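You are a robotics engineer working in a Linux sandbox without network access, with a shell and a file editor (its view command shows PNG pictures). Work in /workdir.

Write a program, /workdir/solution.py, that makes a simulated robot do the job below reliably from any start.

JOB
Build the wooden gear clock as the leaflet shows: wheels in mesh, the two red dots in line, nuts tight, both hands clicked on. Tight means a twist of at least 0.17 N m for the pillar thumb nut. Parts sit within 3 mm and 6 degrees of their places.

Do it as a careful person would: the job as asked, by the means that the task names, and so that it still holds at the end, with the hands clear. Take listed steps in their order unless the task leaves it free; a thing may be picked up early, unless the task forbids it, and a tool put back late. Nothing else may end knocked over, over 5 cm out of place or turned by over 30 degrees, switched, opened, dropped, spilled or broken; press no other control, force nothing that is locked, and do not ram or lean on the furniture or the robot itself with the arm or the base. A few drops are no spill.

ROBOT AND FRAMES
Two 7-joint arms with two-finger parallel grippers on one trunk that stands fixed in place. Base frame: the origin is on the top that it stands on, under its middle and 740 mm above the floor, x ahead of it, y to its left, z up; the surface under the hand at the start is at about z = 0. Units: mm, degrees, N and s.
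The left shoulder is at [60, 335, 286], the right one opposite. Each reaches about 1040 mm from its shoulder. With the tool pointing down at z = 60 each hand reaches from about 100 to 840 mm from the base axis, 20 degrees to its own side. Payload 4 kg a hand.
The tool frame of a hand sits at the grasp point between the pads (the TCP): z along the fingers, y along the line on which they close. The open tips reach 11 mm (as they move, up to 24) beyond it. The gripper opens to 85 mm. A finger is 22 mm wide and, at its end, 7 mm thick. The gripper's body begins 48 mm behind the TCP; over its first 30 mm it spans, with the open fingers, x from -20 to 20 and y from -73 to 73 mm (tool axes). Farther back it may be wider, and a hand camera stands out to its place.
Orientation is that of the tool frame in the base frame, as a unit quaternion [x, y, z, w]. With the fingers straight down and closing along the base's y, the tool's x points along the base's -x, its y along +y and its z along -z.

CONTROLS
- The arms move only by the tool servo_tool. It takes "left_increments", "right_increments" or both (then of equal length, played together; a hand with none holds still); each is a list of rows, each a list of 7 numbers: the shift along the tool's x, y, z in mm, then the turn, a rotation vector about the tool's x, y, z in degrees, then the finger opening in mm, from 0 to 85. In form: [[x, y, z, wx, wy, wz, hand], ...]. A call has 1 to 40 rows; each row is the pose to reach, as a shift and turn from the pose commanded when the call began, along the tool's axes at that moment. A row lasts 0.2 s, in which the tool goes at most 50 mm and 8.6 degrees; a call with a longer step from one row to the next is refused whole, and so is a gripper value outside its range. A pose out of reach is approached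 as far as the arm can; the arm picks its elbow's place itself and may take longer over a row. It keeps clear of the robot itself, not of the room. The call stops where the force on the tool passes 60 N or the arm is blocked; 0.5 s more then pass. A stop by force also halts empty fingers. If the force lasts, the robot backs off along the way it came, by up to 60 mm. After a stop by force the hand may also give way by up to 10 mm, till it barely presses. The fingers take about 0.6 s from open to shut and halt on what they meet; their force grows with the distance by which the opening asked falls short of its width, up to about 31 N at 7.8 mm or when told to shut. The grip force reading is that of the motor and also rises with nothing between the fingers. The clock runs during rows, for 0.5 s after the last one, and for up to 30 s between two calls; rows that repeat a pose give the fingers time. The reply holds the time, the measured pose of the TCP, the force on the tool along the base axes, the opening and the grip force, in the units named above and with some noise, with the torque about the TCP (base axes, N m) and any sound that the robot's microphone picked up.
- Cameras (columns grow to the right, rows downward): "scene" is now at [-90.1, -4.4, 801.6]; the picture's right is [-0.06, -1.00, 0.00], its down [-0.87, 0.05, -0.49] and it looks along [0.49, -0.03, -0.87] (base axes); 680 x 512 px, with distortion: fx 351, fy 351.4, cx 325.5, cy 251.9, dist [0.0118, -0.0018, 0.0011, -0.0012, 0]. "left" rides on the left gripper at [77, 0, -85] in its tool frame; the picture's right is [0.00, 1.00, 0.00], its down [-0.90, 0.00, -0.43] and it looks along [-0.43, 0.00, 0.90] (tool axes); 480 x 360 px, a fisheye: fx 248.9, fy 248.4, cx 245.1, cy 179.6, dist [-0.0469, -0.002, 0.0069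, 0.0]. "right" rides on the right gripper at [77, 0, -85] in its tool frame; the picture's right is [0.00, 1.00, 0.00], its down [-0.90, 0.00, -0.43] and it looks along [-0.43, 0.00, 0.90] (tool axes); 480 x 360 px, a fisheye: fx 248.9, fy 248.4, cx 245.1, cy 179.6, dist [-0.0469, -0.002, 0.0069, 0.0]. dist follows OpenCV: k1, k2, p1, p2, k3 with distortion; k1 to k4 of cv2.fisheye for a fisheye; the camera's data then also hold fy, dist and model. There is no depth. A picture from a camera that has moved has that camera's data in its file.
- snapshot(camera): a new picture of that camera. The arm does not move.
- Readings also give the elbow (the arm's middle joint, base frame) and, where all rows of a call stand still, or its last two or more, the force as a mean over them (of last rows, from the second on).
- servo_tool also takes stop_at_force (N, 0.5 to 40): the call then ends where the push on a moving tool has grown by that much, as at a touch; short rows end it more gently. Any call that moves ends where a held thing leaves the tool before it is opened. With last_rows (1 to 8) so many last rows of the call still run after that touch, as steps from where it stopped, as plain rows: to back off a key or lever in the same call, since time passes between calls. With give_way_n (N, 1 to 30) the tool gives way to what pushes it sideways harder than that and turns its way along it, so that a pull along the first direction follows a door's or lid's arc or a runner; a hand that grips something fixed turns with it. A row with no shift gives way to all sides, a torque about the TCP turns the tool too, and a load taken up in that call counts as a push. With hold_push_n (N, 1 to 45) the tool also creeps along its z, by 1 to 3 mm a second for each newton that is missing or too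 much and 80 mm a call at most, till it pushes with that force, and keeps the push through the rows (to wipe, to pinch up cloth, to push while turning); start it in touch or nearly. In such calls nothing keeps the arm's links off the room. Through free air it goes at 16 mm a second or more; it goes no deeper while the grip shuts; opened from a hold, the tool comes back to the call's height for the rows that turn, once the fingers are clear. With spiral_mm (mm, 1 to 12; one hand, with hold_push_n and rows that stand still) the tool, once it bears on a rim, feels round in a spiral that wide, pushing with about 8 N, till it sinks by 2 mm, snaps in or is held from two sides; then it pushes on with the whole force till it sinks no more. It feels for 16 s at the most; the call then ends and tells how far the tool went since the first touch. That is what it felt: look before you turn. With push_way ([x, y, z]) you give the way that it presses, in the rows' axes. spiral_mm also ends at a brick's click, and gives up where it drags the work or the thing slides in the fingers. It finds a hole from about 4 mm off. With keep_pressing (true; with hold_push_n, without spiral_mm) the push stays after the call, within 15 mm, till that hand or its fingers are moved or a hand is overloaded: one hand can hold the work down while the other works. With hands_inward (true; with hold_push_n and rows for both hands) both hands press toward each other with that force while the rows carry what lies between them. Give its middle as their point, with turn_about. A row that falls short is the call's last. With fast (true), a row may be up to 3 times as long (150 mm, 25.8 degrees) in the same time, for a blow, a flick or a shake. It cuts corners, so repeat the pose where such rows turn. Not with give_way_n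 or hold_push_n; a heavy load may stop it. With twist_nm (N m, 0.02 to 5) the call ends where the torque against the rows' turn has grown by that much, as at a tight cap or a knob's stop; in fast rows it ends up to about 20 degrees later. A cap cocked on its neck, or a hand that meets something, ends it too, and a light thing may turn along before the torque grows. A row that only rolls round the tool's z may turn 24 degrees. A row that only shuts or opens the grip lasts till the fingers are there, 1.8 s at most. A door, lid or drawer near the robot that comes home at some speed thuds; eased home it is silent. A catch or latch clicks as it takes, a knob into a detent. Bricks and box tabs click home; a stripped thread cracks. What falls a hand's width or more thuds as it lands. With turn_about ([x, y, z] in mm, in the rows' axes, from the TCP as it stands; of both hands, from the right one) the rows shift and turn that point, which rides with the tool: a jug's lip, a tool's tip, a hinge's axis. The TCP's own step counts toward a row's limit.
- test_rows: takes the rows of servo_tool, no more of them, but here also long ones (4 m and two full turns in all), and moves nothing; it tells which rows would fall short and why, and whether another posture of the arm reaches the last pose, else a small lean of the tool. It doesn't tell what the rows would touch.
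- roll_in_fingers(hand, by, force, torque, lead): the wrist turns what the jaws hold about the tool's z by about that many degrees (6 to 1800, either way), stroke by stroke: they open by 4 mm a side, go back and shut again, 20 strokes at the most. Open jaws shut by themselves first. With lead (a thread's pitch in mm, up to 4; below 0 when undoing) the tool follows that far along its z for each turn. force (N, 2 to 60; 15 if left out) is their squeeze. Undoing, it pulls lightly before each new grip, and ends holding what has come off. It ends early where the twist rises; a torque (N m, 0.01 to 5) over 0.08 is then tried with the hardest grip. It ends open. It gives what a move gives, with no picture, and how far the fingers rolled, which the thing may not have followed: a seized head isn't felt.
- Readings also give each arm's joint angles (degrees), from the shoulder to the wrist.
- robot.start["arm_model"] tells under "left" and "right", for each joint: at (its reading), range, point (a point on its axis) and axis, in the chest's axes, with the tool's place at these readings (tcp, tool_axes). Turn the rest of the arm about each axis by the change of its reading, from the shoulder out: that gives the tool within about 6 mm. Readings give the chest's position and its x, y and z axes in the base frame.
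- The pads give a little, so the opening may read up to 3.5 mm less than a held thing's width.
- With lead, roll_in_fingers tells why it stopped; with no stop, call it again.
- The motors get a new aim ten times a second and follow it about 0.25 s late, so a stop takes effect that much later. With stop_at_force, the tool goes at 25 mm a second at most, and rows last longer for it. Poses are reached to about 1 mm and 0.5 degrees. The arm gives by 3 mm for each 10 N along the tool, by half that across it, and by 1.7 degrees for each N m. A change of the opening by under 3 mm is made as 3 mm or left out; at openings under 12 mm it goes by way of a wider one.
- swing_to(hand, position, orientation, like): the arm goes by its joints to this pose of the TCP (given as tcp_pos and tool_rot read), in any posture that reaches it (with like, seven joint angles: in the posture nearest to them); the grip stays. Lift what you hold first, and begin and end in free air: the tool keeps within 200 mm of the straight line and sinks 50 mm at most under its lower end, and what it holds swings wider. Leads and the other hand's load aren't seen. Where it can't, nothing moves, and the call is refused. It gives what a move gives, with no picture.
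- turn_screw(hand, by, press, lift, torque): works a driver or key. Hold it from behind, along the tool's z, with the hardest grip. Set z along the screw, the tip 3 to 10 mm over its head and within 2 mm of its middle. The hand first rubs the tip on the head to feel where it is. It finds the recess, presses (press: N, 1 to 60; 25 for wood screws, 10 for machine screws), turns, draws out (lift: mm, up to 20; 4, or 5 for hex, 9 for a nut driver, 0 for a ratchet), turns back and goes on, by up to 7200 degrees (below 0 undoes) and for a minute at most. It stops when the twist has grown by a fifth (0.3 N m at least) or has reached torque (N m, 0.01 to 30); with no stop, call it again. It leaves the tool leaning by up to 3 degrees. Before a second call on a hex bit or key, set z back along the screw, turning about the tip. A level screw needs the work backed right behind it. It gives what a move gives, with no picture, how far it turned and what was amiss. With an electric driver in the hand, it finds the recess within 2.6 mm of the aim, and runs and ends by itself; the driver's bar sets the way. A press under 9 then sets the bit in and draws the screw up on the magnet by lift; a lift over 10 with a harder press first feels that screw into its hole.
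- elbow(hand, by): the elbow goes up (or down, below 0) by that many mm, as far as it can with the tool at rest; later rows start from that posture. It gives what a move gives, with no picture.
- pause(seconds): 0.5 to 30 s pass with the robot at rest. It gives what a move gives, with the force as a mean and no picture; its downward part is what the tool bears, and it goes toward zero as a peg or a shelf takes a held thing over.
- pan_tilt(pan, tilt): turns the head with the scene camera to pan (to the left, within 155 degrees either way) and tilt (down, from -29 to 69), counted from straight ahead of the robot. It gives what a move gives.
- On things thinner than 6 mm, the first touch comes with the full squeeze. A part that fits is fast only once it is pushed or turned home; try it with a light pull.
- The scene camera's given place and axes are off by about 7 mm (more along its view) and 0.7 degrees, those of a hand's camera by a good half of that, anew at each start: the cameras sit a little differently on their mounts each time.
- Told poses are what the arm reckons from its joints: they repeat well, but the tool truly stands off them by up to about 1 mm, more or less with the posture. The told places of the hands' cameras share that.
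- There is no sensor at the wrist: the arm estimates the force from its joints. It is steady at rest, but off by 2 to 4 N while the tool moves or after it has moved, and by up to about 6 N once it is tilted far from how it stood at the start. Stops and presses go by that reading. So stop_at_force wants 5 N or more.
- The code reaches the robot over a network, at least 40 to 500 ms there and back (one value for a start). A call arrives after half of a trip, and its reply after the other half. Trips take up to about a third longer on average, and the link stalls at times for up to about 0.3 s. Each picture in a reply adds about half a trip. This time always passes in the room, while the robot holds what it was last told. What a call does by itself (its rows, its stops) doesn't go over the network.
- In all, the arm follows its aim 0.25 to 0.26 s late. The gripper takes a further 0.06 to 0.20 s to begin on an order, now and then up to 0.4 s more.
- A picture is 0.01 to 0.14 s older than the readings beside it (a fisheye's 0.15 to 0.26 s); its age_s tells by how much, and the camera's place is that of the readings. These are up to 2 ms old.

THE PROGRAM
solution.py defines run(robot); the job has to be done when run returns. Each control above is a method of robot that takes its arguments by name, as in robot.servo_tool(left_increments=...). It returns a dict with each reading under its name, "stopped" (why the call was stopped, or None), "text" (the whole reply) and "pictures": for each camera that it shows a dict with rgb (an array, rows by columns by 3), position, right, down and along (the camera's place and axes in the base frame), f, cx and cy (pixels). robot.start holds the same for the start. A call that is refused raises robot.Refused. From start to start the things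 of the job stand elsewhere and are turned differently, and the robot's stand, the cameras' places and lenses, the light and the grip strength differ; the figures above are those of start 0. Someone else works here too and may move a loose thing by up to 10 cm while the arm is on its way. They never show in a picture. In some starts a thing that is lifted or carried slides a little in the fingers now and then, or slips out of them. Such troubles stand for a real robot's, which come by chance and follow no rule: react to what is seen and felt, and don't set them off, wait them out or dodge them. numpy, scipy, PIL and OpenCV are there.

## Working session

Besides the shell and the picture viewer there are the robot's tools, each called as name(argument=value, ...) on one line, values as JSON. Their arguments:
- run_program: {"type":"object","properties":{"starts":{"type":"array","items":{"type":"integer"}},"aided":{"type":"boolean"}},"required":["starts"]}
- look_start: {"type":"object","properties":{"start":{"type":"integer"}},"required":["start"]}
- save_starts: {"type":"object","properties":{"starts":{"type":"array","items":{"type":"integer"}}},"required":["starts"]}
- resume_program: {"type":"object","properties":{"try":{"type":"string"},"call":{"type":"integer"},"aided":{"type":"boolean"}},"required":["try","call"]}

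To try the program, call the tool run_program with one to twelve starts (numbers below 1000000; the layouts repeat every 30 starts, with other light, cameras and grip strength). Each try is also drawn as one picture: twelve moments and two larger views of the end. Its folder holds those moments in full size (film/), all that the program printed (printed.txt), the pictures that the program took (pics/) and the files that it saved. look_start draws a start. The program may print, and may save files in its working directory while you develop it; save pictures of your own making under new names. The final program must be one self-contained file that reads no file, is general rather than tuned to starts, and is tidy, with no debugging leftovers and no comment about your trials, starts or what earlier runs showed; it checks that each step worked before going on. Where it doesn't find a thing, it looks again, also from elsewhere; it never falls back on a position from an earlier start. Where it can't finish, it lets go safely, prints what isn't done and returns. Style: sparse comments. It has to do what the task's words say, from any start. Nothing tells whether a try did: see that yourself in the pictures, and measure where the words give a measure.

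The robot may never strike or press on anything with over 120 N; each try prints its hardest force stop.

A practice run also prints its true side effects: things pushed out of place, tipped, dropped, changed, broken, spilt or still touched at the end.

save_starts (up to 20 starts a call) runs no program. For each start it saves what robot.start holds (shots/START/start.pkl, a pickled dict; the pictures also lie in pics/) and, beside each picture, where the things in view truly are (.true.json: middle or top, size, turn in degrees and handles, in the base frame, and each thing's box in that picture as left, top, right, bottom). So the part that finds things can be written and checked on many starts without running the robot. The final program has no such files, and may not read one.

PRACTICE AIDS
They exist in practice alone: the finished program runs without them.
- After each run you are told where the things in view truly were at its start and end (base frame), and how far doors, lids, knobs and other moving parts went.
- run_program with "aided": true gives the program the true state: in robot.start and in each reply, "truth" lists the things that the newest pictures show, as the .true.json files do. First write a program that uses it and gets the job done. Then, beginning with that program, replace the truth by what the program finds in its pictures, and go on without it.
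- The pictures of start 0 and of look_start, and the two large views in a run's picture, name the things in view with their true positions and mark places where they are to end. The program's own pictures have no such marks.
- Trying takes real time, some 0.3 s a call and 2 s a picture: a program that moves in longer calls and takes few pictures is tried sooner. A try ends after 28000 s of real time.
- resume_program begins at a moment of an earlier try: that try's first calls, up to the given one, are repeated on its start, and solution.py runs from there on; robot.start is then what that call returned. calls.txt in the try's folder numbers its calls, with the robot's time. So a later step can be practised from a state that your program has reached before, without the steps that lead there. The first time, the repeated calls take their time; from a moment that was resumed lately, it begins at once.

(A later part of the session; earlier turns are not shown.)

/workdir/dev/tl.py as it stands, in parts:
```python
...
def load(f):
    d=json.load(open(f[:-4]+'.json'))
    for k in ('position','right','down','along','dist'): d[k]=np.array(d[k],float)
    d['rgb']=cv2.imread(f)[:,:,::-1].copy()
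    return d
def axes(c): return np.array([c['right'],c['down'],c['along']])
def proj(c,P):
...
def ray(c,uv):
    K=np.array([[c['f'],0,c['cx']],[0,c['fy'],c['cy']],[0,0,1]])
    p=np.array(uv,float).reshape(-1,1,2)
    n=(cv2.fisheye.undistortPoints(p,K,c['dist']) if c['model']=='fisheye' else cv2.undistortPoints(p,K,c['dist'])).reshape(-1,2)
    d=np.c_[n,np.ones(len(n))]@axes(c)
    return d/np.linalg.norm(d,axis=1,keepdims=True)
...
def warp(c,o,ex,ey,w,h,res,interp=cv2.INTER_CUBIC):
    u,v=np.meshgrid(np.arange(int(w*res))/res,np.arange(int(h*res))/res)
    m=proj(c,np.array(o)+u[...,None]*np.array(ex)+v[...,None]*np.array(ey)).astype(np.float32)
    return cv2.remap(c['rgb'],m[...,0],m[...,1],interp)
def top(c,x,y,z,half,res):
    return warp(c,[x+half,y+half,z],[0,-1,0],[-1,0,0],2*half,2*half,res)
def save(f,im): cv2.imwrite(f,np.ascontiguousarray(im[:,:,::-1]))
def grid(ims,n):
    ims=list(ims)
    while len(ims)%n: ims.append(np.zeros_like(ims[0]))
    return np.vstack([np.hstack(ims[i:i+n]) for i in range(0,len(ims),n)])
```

```bash
cd /workdir/dev && cat > ba.py <<'EOF'
from tl import *
from scipy.spatial.transform import Rotation as Rot
from scipy.optimize import least_squares
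import sys
def corr(c,x):
    A=axes(c); u,_,vt=np.linalg.svd(A); A=u@vt
    d=dict(c); d['position']=c['position']+A.T@x[:3]
    A2=Rot.from_rotvec(np.radians(x[3:6])).as_matrix()@A
    d['right'],d['down'],d['along']=A2
    return d
def matches(C,z):
    # SIFT on top views of the plane z
    out=[];F=[]
    sift=cv2.SIFT_create(contrastThreshold=0.01)
    for c in C:
        g=cv2.resize(cv2.cvtColor(c['rgb'],cv2.COLOR_RGB2GRAY),None,fx=2,fy=2,interpolation=cv2.INTER_CUBIC)
        m=np.zeros(g.shape,np.uint8); cv2.circle(m,(490,360),450,255,-1); m[440:,:400]=0; m[440:,600:]=0; m[660:]=0
        k,d=sift.detectAndCompute(g,m)
        F.append((np.array([p.pt for p in k])/2-0.375,d))
    bf=cv2.BFMatcher()
    for i in range(len(C)):
        for j in range(i):
            if np.linalg.norm(C[i]['position']-C[j]['position'])<25: continue
            ms=[a for a,b in bf.knnMatch(F[i][1],F[j][1],k=2) if a.distance<0.6*b.distance]
            if len(ms)<5: continue
            out.append((i,j,F[i][0][[m.queryIdx for m in ms]],F[j][0][[m.trainIdx for m in ms]]))
    return out
def res(x,C,M):
    D=[corr(c,x) for c in C]; r=[]
    for i,j,a,b in M:
        ra,rb=ray(D[i],a),ray(D[j],b); t=D[j]['position']-D[i]['position']; t/=np.linalg.norm(t)
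        na,nb=np.cross(t,ra),np.cross(t,rb)
        r.append(249*np.sum(na*rb,1)/np.sqrt(np.sum(na**2,1)+np.sum(nb**2,1)))
    return np.concatenate(r)
if __name__=='__main__':
  for side in ('left','right'):
    fs=sum([sorted(glob.glob(f'../runs/{r}_start0/pics/*_{side}.png'))[1:] for r in ('005','006','007')],[])
    C=[load(f) for f in fs]; M=matches(C,0)
    s=least_squares(res,np.zeros(6),args=(C,M),loss='cauchy',f_scale=1.0)
    s=least_squares(res,s.x,args=(C,M),loss='cauchy',f_scale=.3)
    r=res(s.x,C,M); print(side,len(C),len(r),s.x.round(3),np.median(abs(r)),np.median(abs(res(np.zeros(6),C,M))))
    np.save(f'he0_{side}.npy',s.x)
EOF
time python3 ba.py
```

```text
left 61 25421 [ 3.255  1.037  2.307  0.088 -0.22   0.17 ] 0.3877136305564479 0.8314993438046087
right 29 6383 [-1.639 -1.664  3.269 -0.129 -0.256  0.159] 3.7231011486695618 3.8633252383299133
real	4m53.337s
user	9m23.059s
sys	0m1.661s
```

```bash
cd /workdir/dev && cat >> tl.py <<'EOF'
from scipy.spatial.transform import Rotation as Rot
def corr(c,x):
    A=axes(c); u,_,vt=np.linalg.svd(A); A=u@vt
    d=dict(c); d['position']=c['position']+A.T@x[:3]
    d['right'],d['down'],d['along']=Rot.from_rotvec(np.radians(x[3:6])).as_matrix()@A
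    return d
def side(c,P,w,h,res):
    # vertical plane through P facing the camera
    d=np.array(P,float)-c['position']; d[2]=0; d/=np.linalg.norm(d); ex=np.cross(d,[0,0,1])
    return warp(c,np.array(P)-ex*w/2+np.array([0,0,h/2]),ex,[0,0,-1],w,h,res)
def facing(c,P,w,res):
    d=np.array(P,float)-c['position']; d/=np.linalg.norm(d); ex=np.cross(d,[0,0,1]); ex/=np.linalg.norm(ex); ey=np.cross(d,ex)
    return warp(c,np.array(P)-ex*w/2-ey*w/2,ex,ey,w,w,res)
def gam(im,g=0.7): return (255*(im/255.)**g).astype(np.uint8)
def best(C,P,n,minel=0,maxel=90):
    o=[]
    for c in C:
        d=np.array(P,float)-c['position']; uv=proj(c,P)
        el=np.degrees(np.arcsin(-d[2]/np.linalg.norm(d)))
        if minel<=el<=maxel and 25<uv[0]<455 and 20<uv[1]<215 and np.hypot(*(uv-[245,180]))<215: o.append((np.linalg.norm(d),el,c))
    o.sort(key=lambda t:t[0]); return [t[2] for t in o[:n]]
EOF
python3 -c "
from tl import *
def LC(side): return [corr(load(f),np.load(f'he0_{side}.npy')) for f in sum([sorted(glob.glob(f'../runs/{r}_start0/pics/*_{side}.png'))[1:] for r in ('005','006','007')],[])]
L,R=LC('left'),LC('right')
ims=[]
for C,P,w in ((L,[392,240,45],64),(L,[404,349,40],64),(L,[282,352,33],64),(L,[290,259,30],50),(L,[304,41,45],64),(L,[334,129,45],50),(R,[380,-199,24],50),(R,[248,-245,22],40),(R,[248,-205,27],40)):
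    for lo,hi in ((70,90),(10,55)):
        b=best(C,P,1,lo,hi) or best(C,P,1)
        ims.append(gam(facing(b[0],P,w,320/w))[:320,:320])
save('../v/a.png',grid(ims,6))
"
```

```text
(no output)
```

View /workdir/v/a.png

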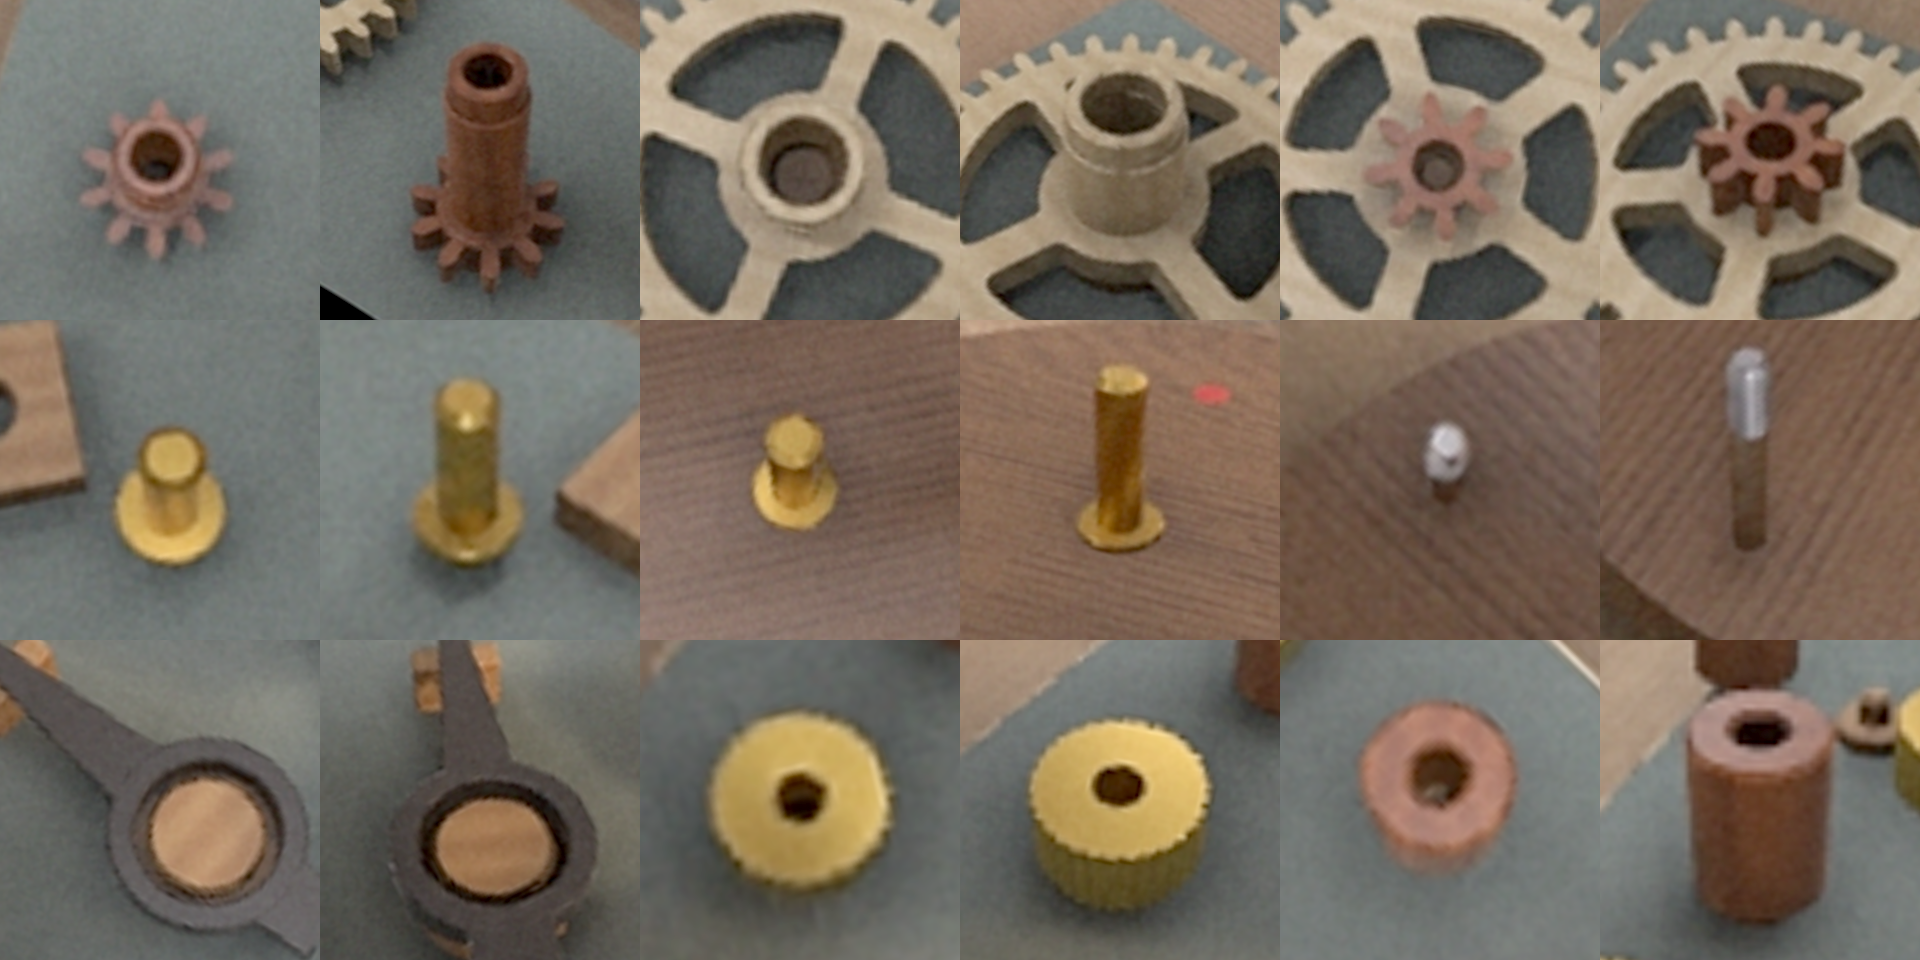

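```bash
cd /workdir/dev && cat > geo.py <<'EOF'
from tl import *
from scipy.optimize import least_squares
from scipy.ndimage import gaussian_filter1d
import os
def LC(side,runs=('005','006','007')): return [load(f) for f in sum([sorted(glob.glob(f'../runs/{r}_start0/pics/*_{side}.png'))[1:] for r in runs],[])]
def vis(uv):
    u,v=uv[...,0],uv[...,1]
    return (u>8)&(u<472)&(v>8)&(np.hypot(u-245,v-180)<235)&((v<215)|((abs(u-245)<70)&(v<325)))
def circ(p,a): return np.stack([p[0]+p[3]*np.cos(a),p[1]+p[3]*np.sin(a),p[2]+0*a],-1)
def edges(c,p,k=3,arc=None,n=None):
    n=n or int(np.clip(p[3]*5,24,200)); a=np.arange(n)*2*np.pi/n
    if arc is not None:
        d=np.array(p[:2])-c['position'][:2]; f=np.cos(a-np.arctan2(d[1],d[0])); a=a[(f>=arc[0])&(f<=arc[1])]
    uv=proj(c,circ(p,a)); t=proj(c,circ(p,a+1e-3))-uv; t/=np.linalg.norm(t,axis=1,keepdims=True); nn=np.c_[t[:,1],-t[:,0]]
    s=np.arange(-k-1,k+1.01,.25)
    im=c.setdefault('fl',c['rgb'].astype(np.float32))
    pr=0
    for o in (-1,0,1):
        m=(uv[:,None]+s[None,:,None]*nn[:,None]+o*t[:,None]*.8).astype(np.float32)
        pr=pr+cv2.remap(im,m[...,0],m[...,1],cv2.INTER_CUBIC)/3
    g=np.linalg.norm(gaussian_filter1d(pr,2.5,axis=1,order=1),axis=2)[:,4:-4]*4; s=s[4:-4]
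    i=g.argmax(1); ok=(i>0)&(i<len(s)-1)&vis(uv); i=np.clip(i,1,len(s)-2); r=np.arange(len(i))
    d=s[i]+.125*(g[r,i-1]-g[r,i+1])/(g[r,i-1]-2*g[r,i]+g[r,i+1]-1e-9)
    ok&=g[r,i]>3
    return a[ok],(uv+d[:,None]*nn)[ok],nn[ok]
def fit(C,x,circles,freex=False,ks=(4,2.5,2,1.5),maxd=260):
    P=np.array([c[1] for c in circles],float); x=np.array(x,float)
    for k in ks:
        O=[]
        for i,c in enumerate(C):
            d=corr(c,x); c['fl']=d['fl']=c.get('fl',c['rgb'].astype(np.float32))
            for j,cc in enumerate(circles):
                if np.linalg.norm(P[j,:3]-c['position'])>maxd: continue
                e=edges(d,P[j],k,cc[2] if len(cc)>2 else None)
                if len(e[0])>10: O.append((i,j,*e))
        def res(v,split=False):
            xx=v[:6] if freex else x; Q=v[6:].reshape(-1,4); D={i:corr(C[i],xx) for i in set(o[0] for o in O)}
            r=[np.sum((proj(D[i],circ(Q[j],a))-uv)*nn,1) for i,j,a,uv,nn in O]
            return r if split else np.concatenate(r+[1e-3*(v-v0)])
        v0=np.r_[x,P.ravel()]
        s=least_squares(res,v0,loss='cauchy',f_scale=.3,max_nfev=25,x_scale='jac')
        if freex: x=s.x[:6]
        P=s.x[6:].reshape(-1,4)
    r=res(s.x,True)
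    for j,cc in enumerate(circles):
        rr=[a for a,o in zip(r,O) if o[1]==j]
        print('%-14s'%cc[0],P[j].round(2),len(rr),np.median(abs(np.concatenate(rr))).round(2) if rr else None)
    return x,P
EOF
export OMP_NUM_THREADS=1 OPENBLAS_NUM_THREADS=1; python3 -c "
from geo import *
L=[corr(c,np.load('he0_left.npy')) for c in LC('left',('007',))[:15]]
ims=[gam(top(L[i],304,41,z,125,2.4)) for i in (1,4) for z in (20,24,28)]
ims=[gam(top(L[1],304,41,z,125,2.4)//2+top(L[3],304,41,z,125,2.4)//2) for z in (20,26,32)]
save('../v/a.png',grid(ims,3))
"
```

```text
(no output)
```

View /workdir/v/a.png

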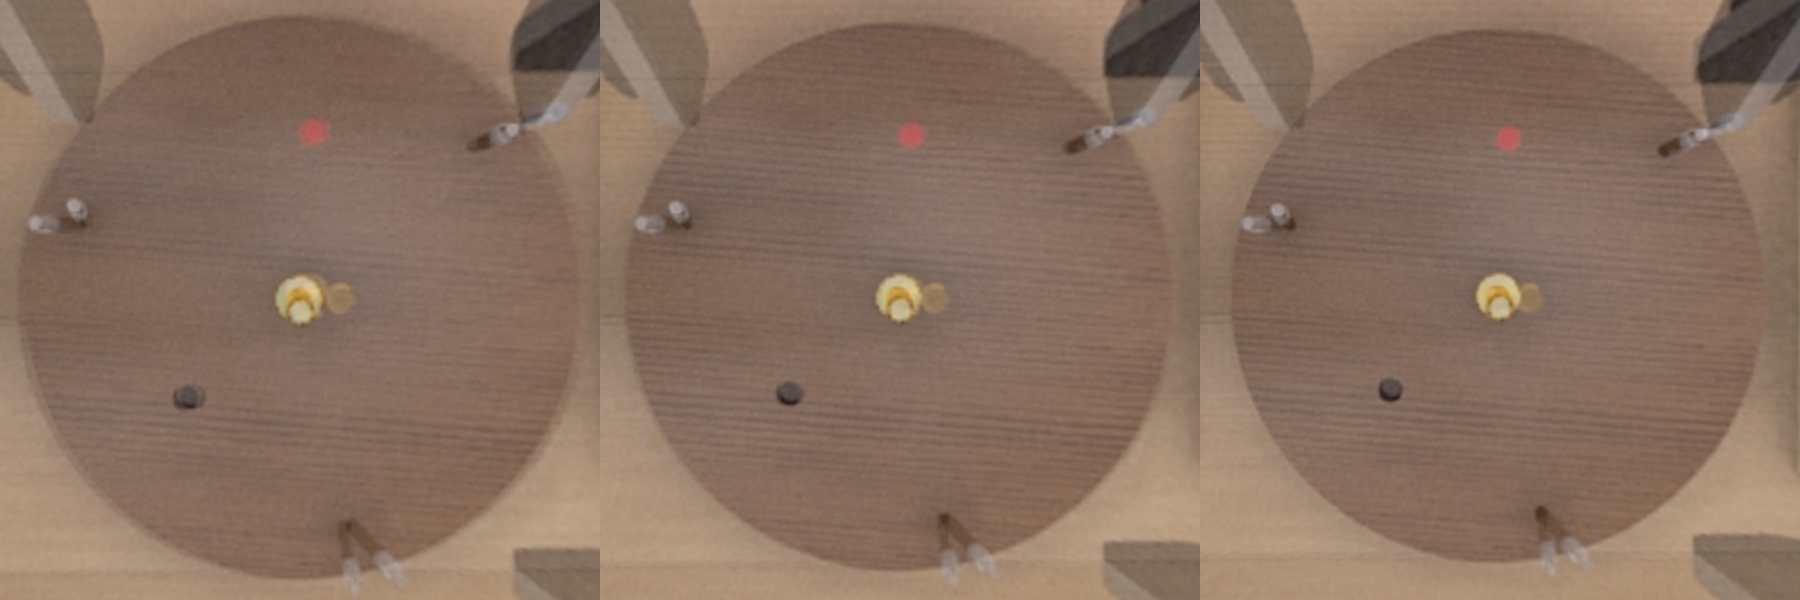

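```bash
cd /workdir/dev && export OMP_NUM_THREADS=1 OPENBLAS_NUM_THREADS=1; time python3 -c "
from geo import *
L=LC('left',('007',))[:15]+LC('left',('006',))[10:13]
x=np.load('he0_left.npy')
cs=[('rim',[304,41,31,112],(0,1)),('dot',[371.5,36.5,31,5]),('hole',[266.5,86.5,31,5]),('collar',[304,41,33,9],(-1,.5)),('posttop',[304,41,70,4.5],(0,1))]
x,P=fit(L,x,cs[:3],True,maxd=300)
print(x.round(3)); np.save('he0_left.npy',x)
fit(L,x,cs[3:],maxd=300)
L=[corr(c,x) for c in LC('left')]
ims=[]
c0=P[0,:2]; a0=np.arctan2(*(P[1,:2]-c0)[::-1]); print(np.degrees(a0),np.linalg.norm(P[1,:2]-c0),np.linalg.norm(P[2,:2]-c0),np.degrees(np.arctan2(*(P[2,:2]-c0)[::-1])-a0))
for Q in ([304,41,50],[335,128,50],[366,-28,50],[214,20,50],[392,240,45],[404,349,40],[282,352,35],[290,259,35]):
    for c in best(L,Q,2,10,52):
        im=gam(side(c,Q,40,60,5)).copy()
        for z in range(0,80,10):
            y=int((Q[2]+30-z)*5); cv2.line(im,(0,y),(15,y),(255,255,0),1); cv2.putText(im,str(z),(17,y+4),0,.35,(255,255,0))
        cv2.line(im,(100,0),(100,10),(255,0,0)); ims.append(im)
save('../v/a.png',grid(ims,8))
"
```

```text
rim            [306.17  42.12  31.01 111.86] 18 0.16
dot            [371.84  37.41  31.1    4.98] 18 0.16
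hole           [266.68  87.49  30.69   5.07] 18 0.17
[ 4.167  0.365  1.836  0.219 -0.013 -0.046]
collar         [306.03  42.11  32.53   8.86] 18 0.2
posttop        [306.01  42.19  66.81   3.59] 15 0.2
-4.097947987442675 65.84699450666055 60.149620936347425 135.1340595108555
real	0m2.762s
user	0m2.685s
sys	0m0.068s
```

View /workdir/v/a.png

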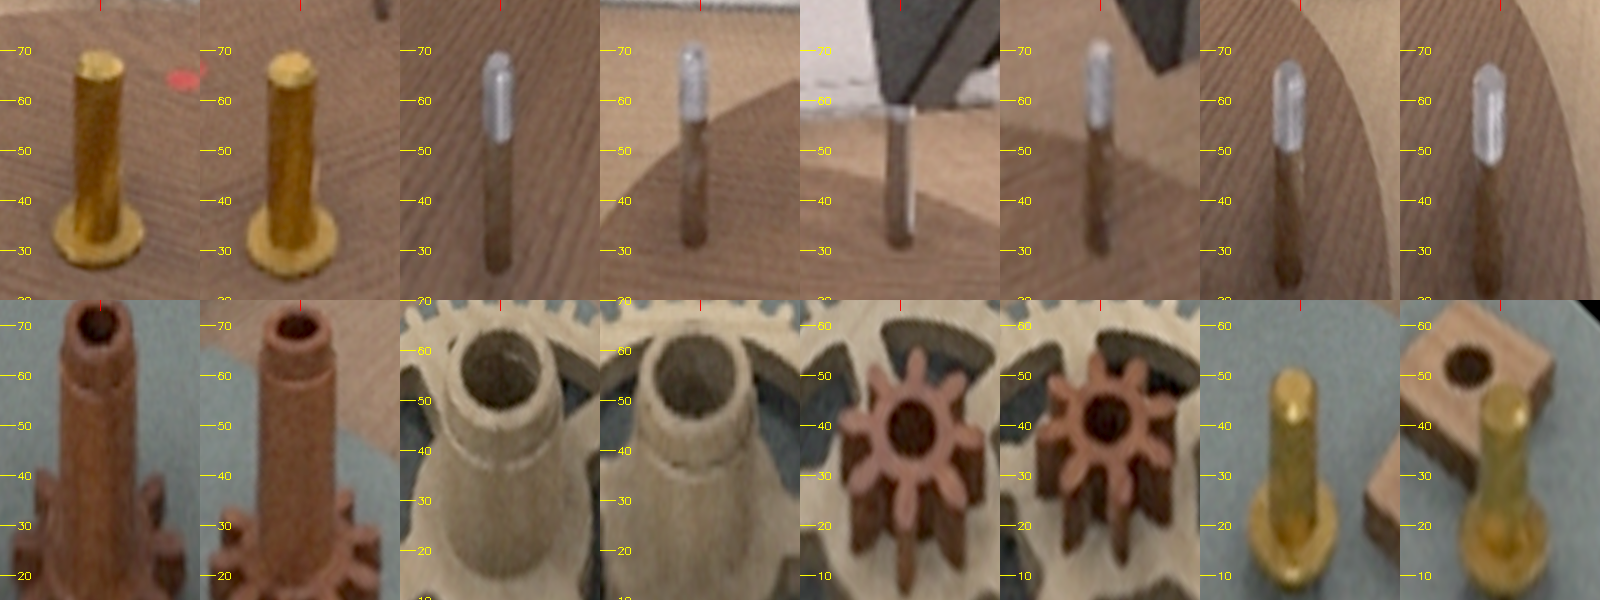

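```bash
cd /workdir/dev && export OMP_NUM_THREADS=1 OPENBLAS_NUM_THREADS=1; time python3 -c "
from geo import *
L=LC('left'); x=np.load('he0_left.npy')
cs=[('cp bore',[393.5,240.5,70,4.8]),('cp top',[393.5,240.5,70,7],(.2,1)),('hw bore',[405,349.5,55,8.5]),('hw top',[405,349.5,55,11.3],(.2,1)),('mw bore',[283.5,352.5,40,4.9]),('pin collar',[291,260,20,9],(-.5,.6)),('pin top',[291,260,48,3.6],(0,1)),('hw hubdisc',[405,349.5,26,17.5],(-.5,.5))]
fit(L,x,cs,maxd=240,ks=(3,2,2,1.5))
R=LC('right',('006','007'))[:18]; x=np.load('he0_right.npy')
cs=[('outer',[403,-225,26,105],(.1,1)),('inner',[403,-225,26,81],(-1,-.1)),('dot',[496,-225,26,6.5])]
x,P=fit(R,x,cs,True,maxd=300,ks=(6,4,3,2,1.5)); print(x.round(3)); np.save('he0_right.npy',x)
R=[corr(c,x) for c in R]
L=[corr(c,np.load('he0_left.npy')) for c in L]
ims=[gam(top(R[2],*P[0,:3],112,4)),grid([gam(top(best(L,Q,1,70)[0],*Q,56,4)) for Q in ([393.5,240.5,26],[405,349.5,26],[283.5,352.5,26],[283.5,352.5,40])],2)]
save('../v/a.png',np.hstack(ims))
"
```

```text
cp bore        [392.95 240.61  69.63   4.37] 7 0.32
cp top         [394.88 239.98  68.13   6.03] 6 0.52
hw bore        [405.37 350.27  54.78   8.32] 8 0.28
hw top         [406.1  350.35  51.57  11.76] 6 0.48
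mw bore        [283.59 352.49  39.88   5.06] 5 0.31
pin collar     [291.43 260.23  21.53   8.75] 5 0.37
pin top        [291.65 260.21  47.16   4.01] 6 0.36
hw hubdisc     [405.75 350.4   27.97  18.22] 7 0.2
outer          [ 402.8  -225.65   26.61  104.07] 14 0.17
inner          [ 402.29 -225.88   25.5    79.54] 18 0.31
dot            [ 495.35 -225.65   26.42    6.89] 14 0.21
[-2.36  -1.446  3.001 -0.187 -0.4    0.178]
real	0m9.773s
user	0m9.439s
sys	0m0.324s
```

View /workdir/v/a.png

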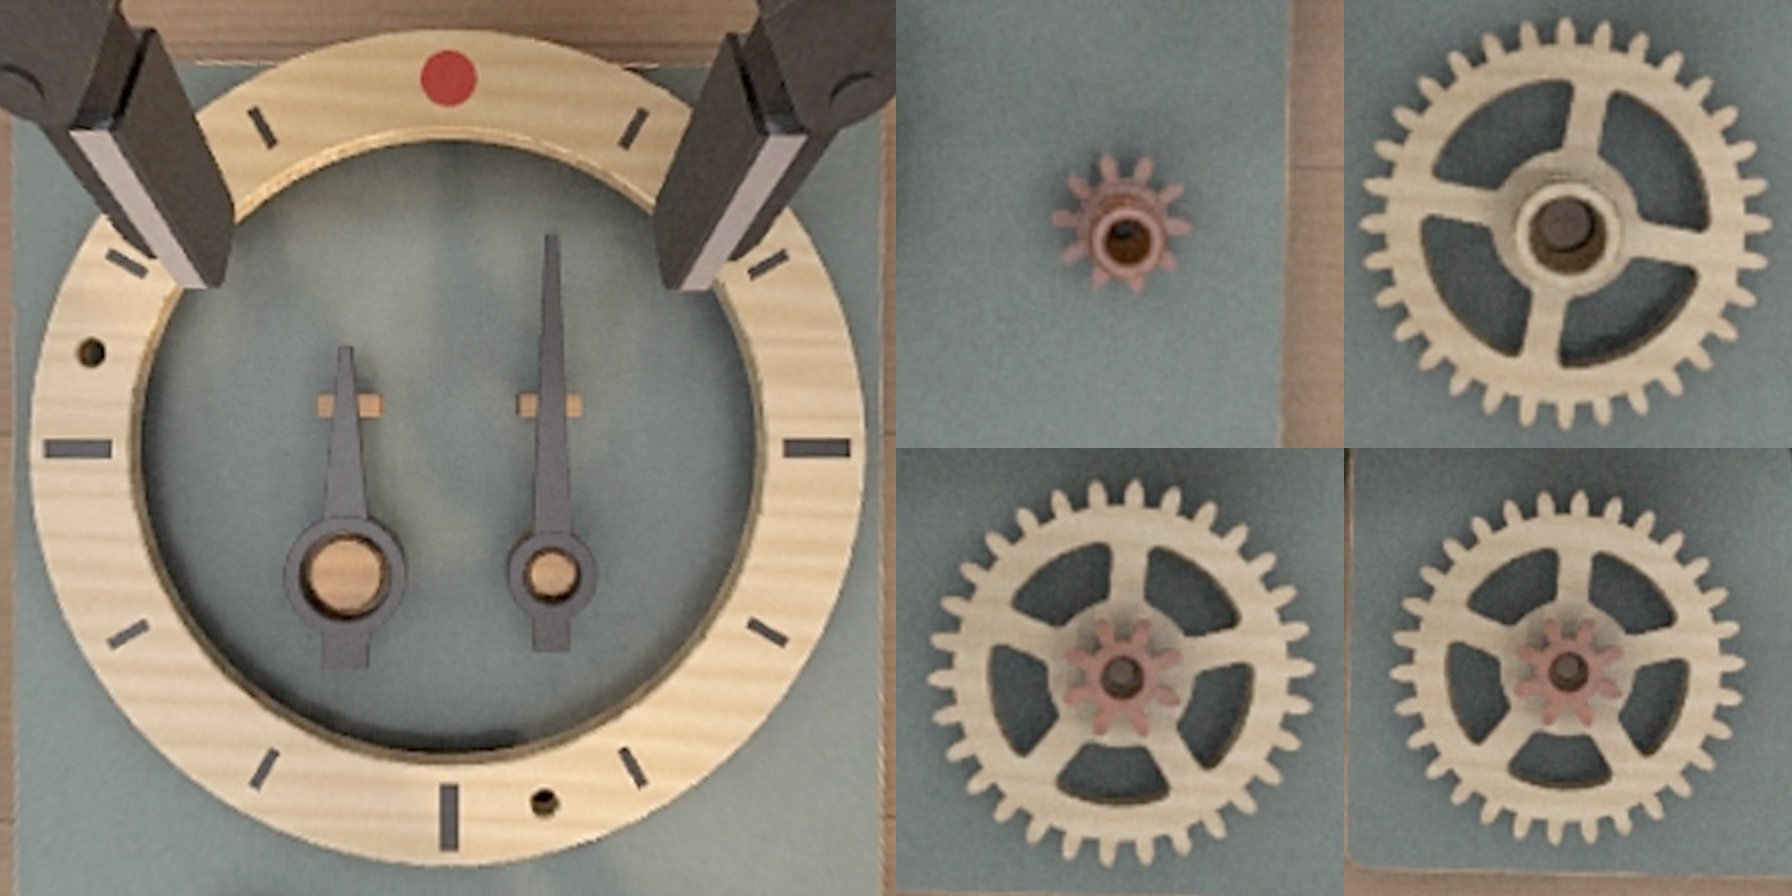

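```bash
cd /workdir
cd dev && cat > base.py <<'EOF'
import math
import pickle
import numpy as np
import cv2
from scipy.spatial.transform import Rotation as Rot

DOWN = np.array([[-1., 0, 0], [0, 1, 0], [0, 0, -1]])
CAM = np.array([77., 0, -85])
UP = np.array([0., 0, 1])

def rz(a):
    return Rot.from_euler('z', a, degrees=True).as_matrix()

def down(yaw=0., pitch=0.):
    return rz(yaw) @ Rot.from_euler('y', -pitch, degrees=True).as_matrix() @ DOWN

def tip(g):
    return math.sqrt(57.15 ** 2 - (g / 2 - 6) ** 2) - 33.15

class Arm:
    def __init__(s, robot, side):
        s.r, s.side = robot, side
        s.yaw = 0.
        s.take(robot.start)
        s.gap = min(85., robot.start[side + '_finger_gap'])
    def take(s, o):
        s.o = o
        s.p = np.array(o[s.side + '_tcp_pos'], float)
        s.R = Rot.from_quat(o[s.side + '_tool_rot']).as_matrix()
        y = math.degrees(math.atan2(-s.R[0, 1], s.R[1, 1]))
        s.yaw += (y - s.yaw + 180) % 360 - 180
        s.pitch = math.degrees(math.atan2((rz(-s.yaw) @ s.R[:, 2])[0], -s.R[2, 2]))
        s.F = np.array(o[s.side + '_ft_force'], float)
        s.T = np.array(o[s.side + '_wrist_torque'], float)
        s.g = o[s.side + '_finger_gap']
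    def rows(s, poses, **kw):
        rows = []
        for p, R, g in poses:
            rows.append([*map(float, s.R.T @ (p - s.p)), *map(float, Rot.from_matrix(s.R.T @ R).as_rotvec(degrees=True)), float(g)])
        o = s.r.servo_tool(**{s.side + '_increments': rows}, **kw)
        s.take(o)
        s.gap = poses[-1][2]
        return o
    def go(s, p=None, yaw=None, pitch=None, gap=None, step=40., turn=8., hold=0, **kw):
        p = s.p.copy() if p is None else np.array(p, float)
        yaw = s.yaw if yaw is None else yaw
        pitch = s.pitch if pitch is None else pitch
        gap = s.gap if gap is None else gap
        while True:
            n = max(1, math.ceil(np.linalg.norm(p - s.p) / step), math.ceil(math.hypot(yaw - s.yaw, pitch - s.pitch) / turn))
            poses = [(s.p + (p - s.p) * k / n, down(s.yaw + (yaw - s.yaw) * k / n, s.pitch + (pitch - s.pitch) * k / n), gap) for k in range(1, n + 1)]
            m = min(n, 20 if abs(yaw - s.yaw) > 160 else 40 - hold)
            o = s.rows(poses[:m] + [poses[m - 1]] * hold * (m == n), **kw)
            if m == n or o['stopped']:
                return o
    def fine(s, p, yaw, pitch, n=3, **kw):
        for i in range(n):
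            s.go(p, yaw, pitch, hold=1, **kw)
            e = s.p - p
            print('   fine', i, e.round(2), round(s.yaw - yaw, 2), round(s.pitch - pitch, 2))
            if abs(e).max() < .15 and abs(s.yaw - yaw) < .15: break
    def by(s, d, step=10, hold=0, gap=None, **kw):
        n = max(1, math.ceil(np.linalg.norm(d) / step))
        g = s.gap if gap is None else gap
        return s.rows([(s.p + np.array(d) * min(k, n) / n, s.R, g) for k in range(1, n + 1 + hold)], **kw)
    def grip(s, g):
        return s.rows([(s.p, s.R, g)])
    def snap(s):
        return s.r.snapshot(camera=s.side)
    def say(s, tag=''):
        extra = [l for l in s.o['text'].split('\n') if not l.startswith(('time', 'left_', 'right_', 'chest', 'head', 'left joints', 'right joints'))]
        print(tag, s.side, s.o['time'], s.p.round(1), 'y%.1f p%.1f' % (s.yaw, s.pitch),
              'F', s.F, 'T', s.T, 'g', s.g, s.o[s.side + '_grasp_force'], 'J', np.round(s.o[s.side + '_joint angles']).astype(int), *extra)
EOF
cat > e4.py <<'EOF'
def pick(A, xy, zfoot, ztip, w, yaw, pitch, g=0):
    R = down(yaw, pitch)
    low = np.array([*xy, ztip + 11 * abs(math.sin(math.radians(pitch)))])
    p = low - R[:, 2] * tip(w)
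    A.go([*A.p[:2], max(A.p[2], 150)])
    A.go([*p[:2], 150], yaw, pitch, gap=w + 12)
    A.fine(p + [0, 0, 35], yaw, pitch); A.snap()
    A.fine(p, yaw, pitch, step=10); A.say('at'); A.snap()
    A.grip(g); A.say('grip')
    v = A.R.T @ (np.array([*xy, zfoot]) - A.p); v[1] = 0
    A.snap()
    A.by([0, 0, 25], 5); A.say('lift')
    A.go([*A.p[:2], 150]); A.snap()
    return v

def put(A, v, xy, ztop, zseat, yaw, pitch):
    p = np.array([*xy, ztop + 3]) - down(yaw, pitch) @ v
    A.go([*p[:2], max(150, p[2] + 10)], yaw, pitch)
    A.fine(p, yaw, pitch, step=15); A.say('hover'); A.snap()
    A.by([0, 0, -8], 1, stop_at_force=6); A.say('in')
    z = (A.p + A.R @ v)[2]
    if not A.o['stopped']:
        A.by([0, 0, zseat - z - 3], 1.5, stop_at_force=6); A.say('seat')
    print('foot', (A.p + A.R @ v).round(1)); A.snap()

def drop(A, w):
    A.grip(w + 10); A.say('open'); A.by([0, 0, 45], 10); A.snap()

def run(robot):
    L, R = Arm(robot, 'left'), Arm(robot, 'right')
    R.go([400, -350, 320])
    print(robot.test_rows(left_increments=[[0, 0, 100, 0, 0, 0, 85], [300, 160, 250, 0, 0, 0, 85]])['text'])
    v = pick(L, [393.5, 240.7], 18, 50, 15.5, 45, 0)
    put(L, v, [306.05, 42.13], 67, 33, 45, 0); drop(L, 16)
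    v = pick(L, [291.5, 260.2], 12, 30, 9, 45, 0)
    put(L, v, [266.7, 87.5], 31, 23, 0, 0); drop(L, 9)
    v = pick(L, [283.6, 352.5], 20, 29, 29, 25, -8)
    put(L, v, [266.7, 87.5], 59, 33, 0, -8)
EOF
cat base.py e4.py > ../solution.py
```

```text
(no output)
```

run_program(starts=[0])

```text
start 0: the program ran to its end; ended at 84 s after 76 calls; force stops 0; side effects: gc wheel is still touched; picture: runs/008_start0/film.png
truly, at the start (base frame, mm): walnut back plate middle [304.0, 41.0, 35.0], turned -94.0 degrees; brass arbor pin middle [290.0, 259.0, 30.0], turned 39.0 degrees; cannon pinion middle [392.0, 240.0, 44.0], turned -91.0 degrees; minute wheel middle [282.0, 352.0, 30.0], turned -91.0 degrees; hour wheel middle [404.0, 349.0, 38.0], turned -91.0 degrees; chapter ring middle [403.0, -225.0, 23.0], turned -90.0 degrees; ring pillar middle [221.0, -156.0, 24.0], turned 38.0 degrees; ring pillar middle [248.0, -205.0, 27.0], turned -90.0 degrees; ring pillar middle [248.0, -285.0, 27.0], turned -90.0 degrees; pillar thumb nut middle [265.0, -170.0, 18.0], turned 178.0 degrees; pillar thumb nut middle [248.0, -245.0, 21.0], turned -90.0 degrees; pillar thumb nut middle [237.0, -373.0, 6.0], turned 92.0 degrees; short black pointer middle [388.0, -199.0, 23.0], turned -90.0 degrees; long black pointer middle [404.0, -251.0, 23.0], turned -90.0 degrees; gear clock leaflet middle [593.0, 129.0, 133.0], turned -88.0 degrees; chapter ring board middle [363.0, -225.0, 12.0], turned -90.0 degrees
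truly, at the end (base frame, mm): walnut back plate middle [304.0, 41.0, 35.0], turned -94.0 degrees; brass arbor pin middle [265.0, 87.0, 41.0], turned -8.0 degrees; cannon pinion middle [304.0, 41.0, 59.0], turned -86.0 degrees; minute wheel middle [265.0, 87.0, 43.0], turned -116.0 degrees; hour wheel middle [404.0, 349.0, 38.0], turned -91.0 degrees; chapter ring middle [403.0, -225.0, 23.0], turned -90.0 degrees; ring pillar middle [221.0, -156.0, 24.0], turned 38.0 degrees; ring pillar middle [248.0, -205.0, 27.0], turned -90.0 degrees; ring pillar middle [248.0, -285.0, 27.0], turned -90.0 degrees; pillar thumb nut middle [265.0, -170.0, 18.0], turned 178.0 degrees; pillar thumb nut middle [248.0, -245.0, 21.0], turned -90.0 degrees; pillar thumb nut middle [237.0, -373.0, 6.0], turned 92.0 degrees; short black pointer middle [388.0, -199.0, 23.0], turned -90.0 degrees; long black pointer middle [404.0, -251.0, 23.0], turned -90.0 degrees; wheel rack middle [343.0, 305.0, 13.0], turned -91.0 degrees; gear clock leaflet middle [593.0, 129.0, 133.0], turned -88.0 degrees
0.0 F [ 0.   1.  -1.3] T [-0.37  0.02 -0.07] g 21.3 0.0 J [  9  25  -9 143  17  14 101]
grip left 39.2 [292.  260.4  53.9] y44.7 p0.0 F [-0.8  1.2 -0.4] T [-0.4 -0.1 -0.1] g 9.9 31.1 J [  9  25 -10 143  17  14 101]
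lift left 41.1 [291.8 260.2  79.1] y44.7 p0.0 F [-1.1  1.8 -2.4] T [-0.38 -0.17 -0.08] g 9.9 31.0 J [  5  20 -14 141  14  21 104]
   fine 0 [ 0.07  1.   -0.3 ] -0.11 -0.0
   fine 1 [ 0.17 -0.1   1.1 ] -0.11 -0.0
   fine 2 [ 0.17  0.   -0.3 ] -0.11 -0.0
hover left 48.3 [267.4  87.5  75.6] y-0.1 p-0.0 F [-0.3  0.2 -1. ] T [-0.08 -0.07  0.04] g 9.9 30.8 J [ 30  28 -26 128  25  29 105]
in left 50.9 [266.8  86.9  67.1] y-0.1 p-0.0 F [ 0.1 -0.3  0.2] T [-0.19  0.    0.12] g 9.9 30.4 J [ 31  29 -25 128  26  28 104]
seat left 52.4 [267.  87.  65.] y-0.1 p-0.0 F [ 0.5 -0.7  1.2] T [0.   0.06 0.07] g 9.9 30.8 J [ 31  30 -24 128  27  27 104] stopped in row 4 (left hand): the force on the tool changed by as much as was asked; the commanded pose now lies on the row's line, as far along as the tool got
foot [266.5  87.1  23.1]
open left 53.7 [267.   86.9  64.9] y-0.1 p-0.0 F [ 0.5 -0.8  0.8] T [0.04 0.04 0.07] g 18.9 0.0 J [ 31  30 -24 128  27  27 104]
   fine 0 [-0.15 -0.77  0.03] -0.12 0.06
   fine 1 [ 0.85  0.23 -0.17] -0.12 0.06
   fine 2 [-0.35  0.33 -0.47] -0.09 -0.26
   fine 0 [-0.55 -0.17  0.33] -0.09 -0.26
   fine 1 [ 0.35 -0.17  0.43] -0.12 0.06
   fine 2 [ 0.15 -0.27 -0.57] 0.37 0.48
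at left 66.1 [286.7 353.6  53.1] y25.4 p-7.5 F [0.1 0.  0. ] T [-0.17  0.01  0.04] g 40.8 0.1 J [-20  27 -14 138  11  23 151]
grip left 67.4 [286.8 353.6  53. ] y25.4 p-7.5 F [0.1 0.3 0. ] T [-0.21  0.02  0.05] g 29.1 30.8 J [-20  27 -14 138  11  22 151]
lift left 69.3 [286.7 353.9  78.1] y25.4 p-7.5 F [-2.   2.  -1.4] T [-0.43 -0.33  0.04] g 29.1 30.6 J [-23  22 -17 137   9  29 153]
   fine 0 [-0.04 -0.1  -0.67] -0.12 -0.15
   fine 1 [0.36 0.3  0.43] -0.12 -0.02
   fine 2 [-0.94  0.1  -0.27] 0.34 -0.15
hover left 76.7 [269.4  87.6  94.7] y0.3 p-8.1 F [ 1.   0.5 -0.6] T [-0.32  0.02  0.02] g 29.1 30.9 J [ 20  30 -32 121  14  40 119]
in left 79.2 [269.9  87.5  86.5] y0.3 p-8.0 F [0.8 1.1 0. ] T [-0.37  0.    0.07] g 29.1 31.2 J [ 21  31 -31 121  15  38 118]
seat left 83.2 [270.5  87.   65.6] y0.3 p-8.1 F [-0.9  1.7  1.7] T [-0.39 -0.13  0.05] g 29.1 30.8 J [ 22  34 -29 122  17  34 117] stopped in row 16 (left hand): the force on the tool changed by as much as was asked; the commanded pose now lies on the row's line, as far along as the tool got
foot [266.8  87.1  32.6]
```

```bash
cd /workdir/dev && head -42 ../runs/008_start0/printed.txt | cut -c1-330; cat > sheet.py <<'EOF'
import sys
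from tl import *
run,side,a,b,n=sys.argv[1],sys.argv[2],int(sys.argv[3]),int(sys.argv[4]),int(sys.argv[5])
crop=len(sys.argv)>6
d=glob.glob(f'../runs/{run}_*')[0]
fs=[f for f in sorted(glob.glob(f'{d}/pics/*.png'),key=lambda f:int(f.split('/')[-1].split('_')[0])) if (side=='any' or side in f) and 'scene' not in f and a<=int(f.split('/')[-1].split('_')[0])<=b]
ims=[]
for f in fs:
    im=gam(load(f)['rgb'][::-1,::-1],.8)
    if crop: im=cv2.resize(im[50:250,135:335],None,fx=1.6,fy=1.6,interpolation=cv2.INTER_CUBIC)
    im=np.ascontiguousarray(im); cv2.putText(im,f.split('/')[-1][:-4],(5,14),0,.5,(255,255,0)); ims.append(im)
save('../v/a.png',grid(ims,n))
EOF
python3 sheet.py 008 left 1 200 6 c
```

```text
left hand would fall short: row 2 (row 2: joint 4 at its end (1 is at the shoulder); short by 144.0 mm and 0.0 degrees; no clear posture reaches the last pose from here)
   fine 0 [ 0.9   0.2  -0.37] -0.08 -0.34
   fine 1 [-0.1   0.2  -0.27] -0.08 0.04
   fine 2 [-0.1   0.2   0.83] -0.08 0.04
   fine 0 [ 0.2  -0.2  -0.17] 0.18 0.27
   fine 1 [ 0.2  -0.3  -0.27] 0.18 -0.02
   fine 2 [-0.2   0.6   0.13] -0.23 -0.09
at left 11.8 [393.3 241.3  74.1] y44.8 p-0.1 F [0.  0.4 0.2] T [-0.29  0.    0.07] g 27.6 0.0 J [  4  28 -14 124  13  29 107]
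grip left 13.1 [393.6 241.1  74.5] y44.8 p0.0 F [-0.4  1.   0.3] T [-0.39 -0.08  0.07] g 14.7 30.5 J [  4  28 -14 124  13  29 107]
lift left 15.0 [393.  241.   99.1] y44.8 p0.0 F [ 0.5  1.5 -1.4] T [-0.35  0.11  0.01] g 14.7 30.6 J [  2  25 -16 122  12  34 108]
   fine 0 [-0.11  0.41  0.3 ] -0.08 0.15
   fine 1 [ 0.89  0.21 -0.  ] -0.08 0.15
   fine 2 [-0.41 -0.49 -0.6 ] 0.39 -0.19
hover left 21.8 [305.9  41.9 125.9] y45.4 p-0.2 F [-0.6  0.9  0.4] T [-0.24 -0.07  0.01] g 14.7 30.5 J [ 34  26 -20 114  13  42  73]
in left 24.3 [306.   42.3 121.3] y45.4 p-0.2 F [-0.4  1.3 -1. ] T [-0.27 -0.09 -0.05] g 14.7 30.9 J [ 34  26 -20 115  13  41  72] stopped in row 8 (left hand): the force on the tool changed by as much as was asked; the commanded pose now lies on the row's line, as far along as the tool got
foot [305.7  41.8  64.8]
open left 25.6 [306.   42.3 121.2] y45.4 p-0.2 F [-0.5  1.5 -1. ] T [-0.31 -0.1  -0.05] g 26.1 0.0 J [ 34  26 -20 115  13  41  72]
   fine 0 [-0.3  -0.2   0.42] 0.03 0.0
   fine 1 [0.6  0.   0.22] 0.18 0.0
   fine 2 [ 0.   -0.1  -0.28] 0.18 0.0
   fine 0 [-0.4   0.1   0.02] -0.33 0.04
   fine 1 [ 0.4   0.2  -0.08] 0.18 0.04
   fine 2 [ 0.4   0.2  -0.08] 0.18 0.04
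at left 37.9 [291.9 260.4  53.9] y45.2 p0.0 F [ 0.   1.  -1.3] T [-0.37  0.02 -0.07] g 21.3 0.0 J [  9  25  -9 143  17  14 101]
grip left 39.2 [292.  260.4  53.9] y44.7 p0.0 F [-0.8  1.2 -0.4] T [-0.4 -0.1 -0.1] g 9.9 31.1 J [  9  25 -10 143  17  14 101]
lift left 41.1 [291.8 260.2  79.1] y44.7 p0.0 F [-1.1  1.8 -2.4] T [-0.38 -0.17 -0.08] g 9.9 31.0 J [  5  20 -14 141  14  21 104]
   fine 0 [ 0.07  1.   -0.3 ] -0.11 -0.0
   fine 1 [ 0.17 -0.1   1.1 ] -0.11 -0.0
   fine 2 [ 0.17  0.   -0.3 ] -0.11 -0.0
hover left 48.3 [267.4  87.5  75.6] y-0.1 p-0.0 F [-0.3  0.2 -1. ] T [-0.08 -0.07  0.04] g 9.9 30.8 J [ 30  28 -26 128  25  29 105]
in left 50.9 [266.8  86.9  67.1] y-0.1 p-0.0 F [ 0.1 -0.3  0.2] T [-0.19  0.    0.12] g 9.9 30.4 J [ 31  29 -25 128  26  28 104]
seat left 52.4 [267.  87.  65.] y-0.1 p-0.0 F [ 0.5 -0.7  1.2] T [0.   0.06 0.07] g 9.9 30.8 J [ 31  30 -24 128  27  27 104] stopped in row 4 (left hand): the force on the tool changed by as much as was asked; the commanded pose now lies on the row's line, as far along as the tool got
foot [266.5  87.1  23.1]
open left 53.7 [267.   86.9  64.9] y-0.1 p-0.0 F [ 0.5 -0.8  0.8] T [0.04 0.04 0.07] g 18.9 0.0 J [ 31  30 -24 128  27  27 104]
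   fine 0 [-0.15 -0.77  0.03] -0.12 0.06
   fine 1 [ 0.85  0.23 -0.17] -0.12 0.06
   fine 2 [-0.35  0.33 -0.47] -0.09 -0.26
   fine 0 [-0.55 -0.17  0.33] -0.09 -0.26
   fine 1 [ 0.35 -0.17  0.43] -0.12 0.06
   fine 2 [ 0.15 -0.27 -0.57] 0.37 0.48
at left 66.1 [286.7 353.6  53.1] y25.4 p-7.5 F [0.1 0.  0. ] T [-0.17  0.01  0.04] g 40.8 0.1 J [-20  27 -14 138  11  23 151]
grip left 67.4 [286.8 353.6  53. ] y25.4 p-7.5 F [0.1 0.3 0. ] T [-0.21  0.02  0.05] g 29.1 30.8 J [-20  27 -14 138  11  22 151]
```

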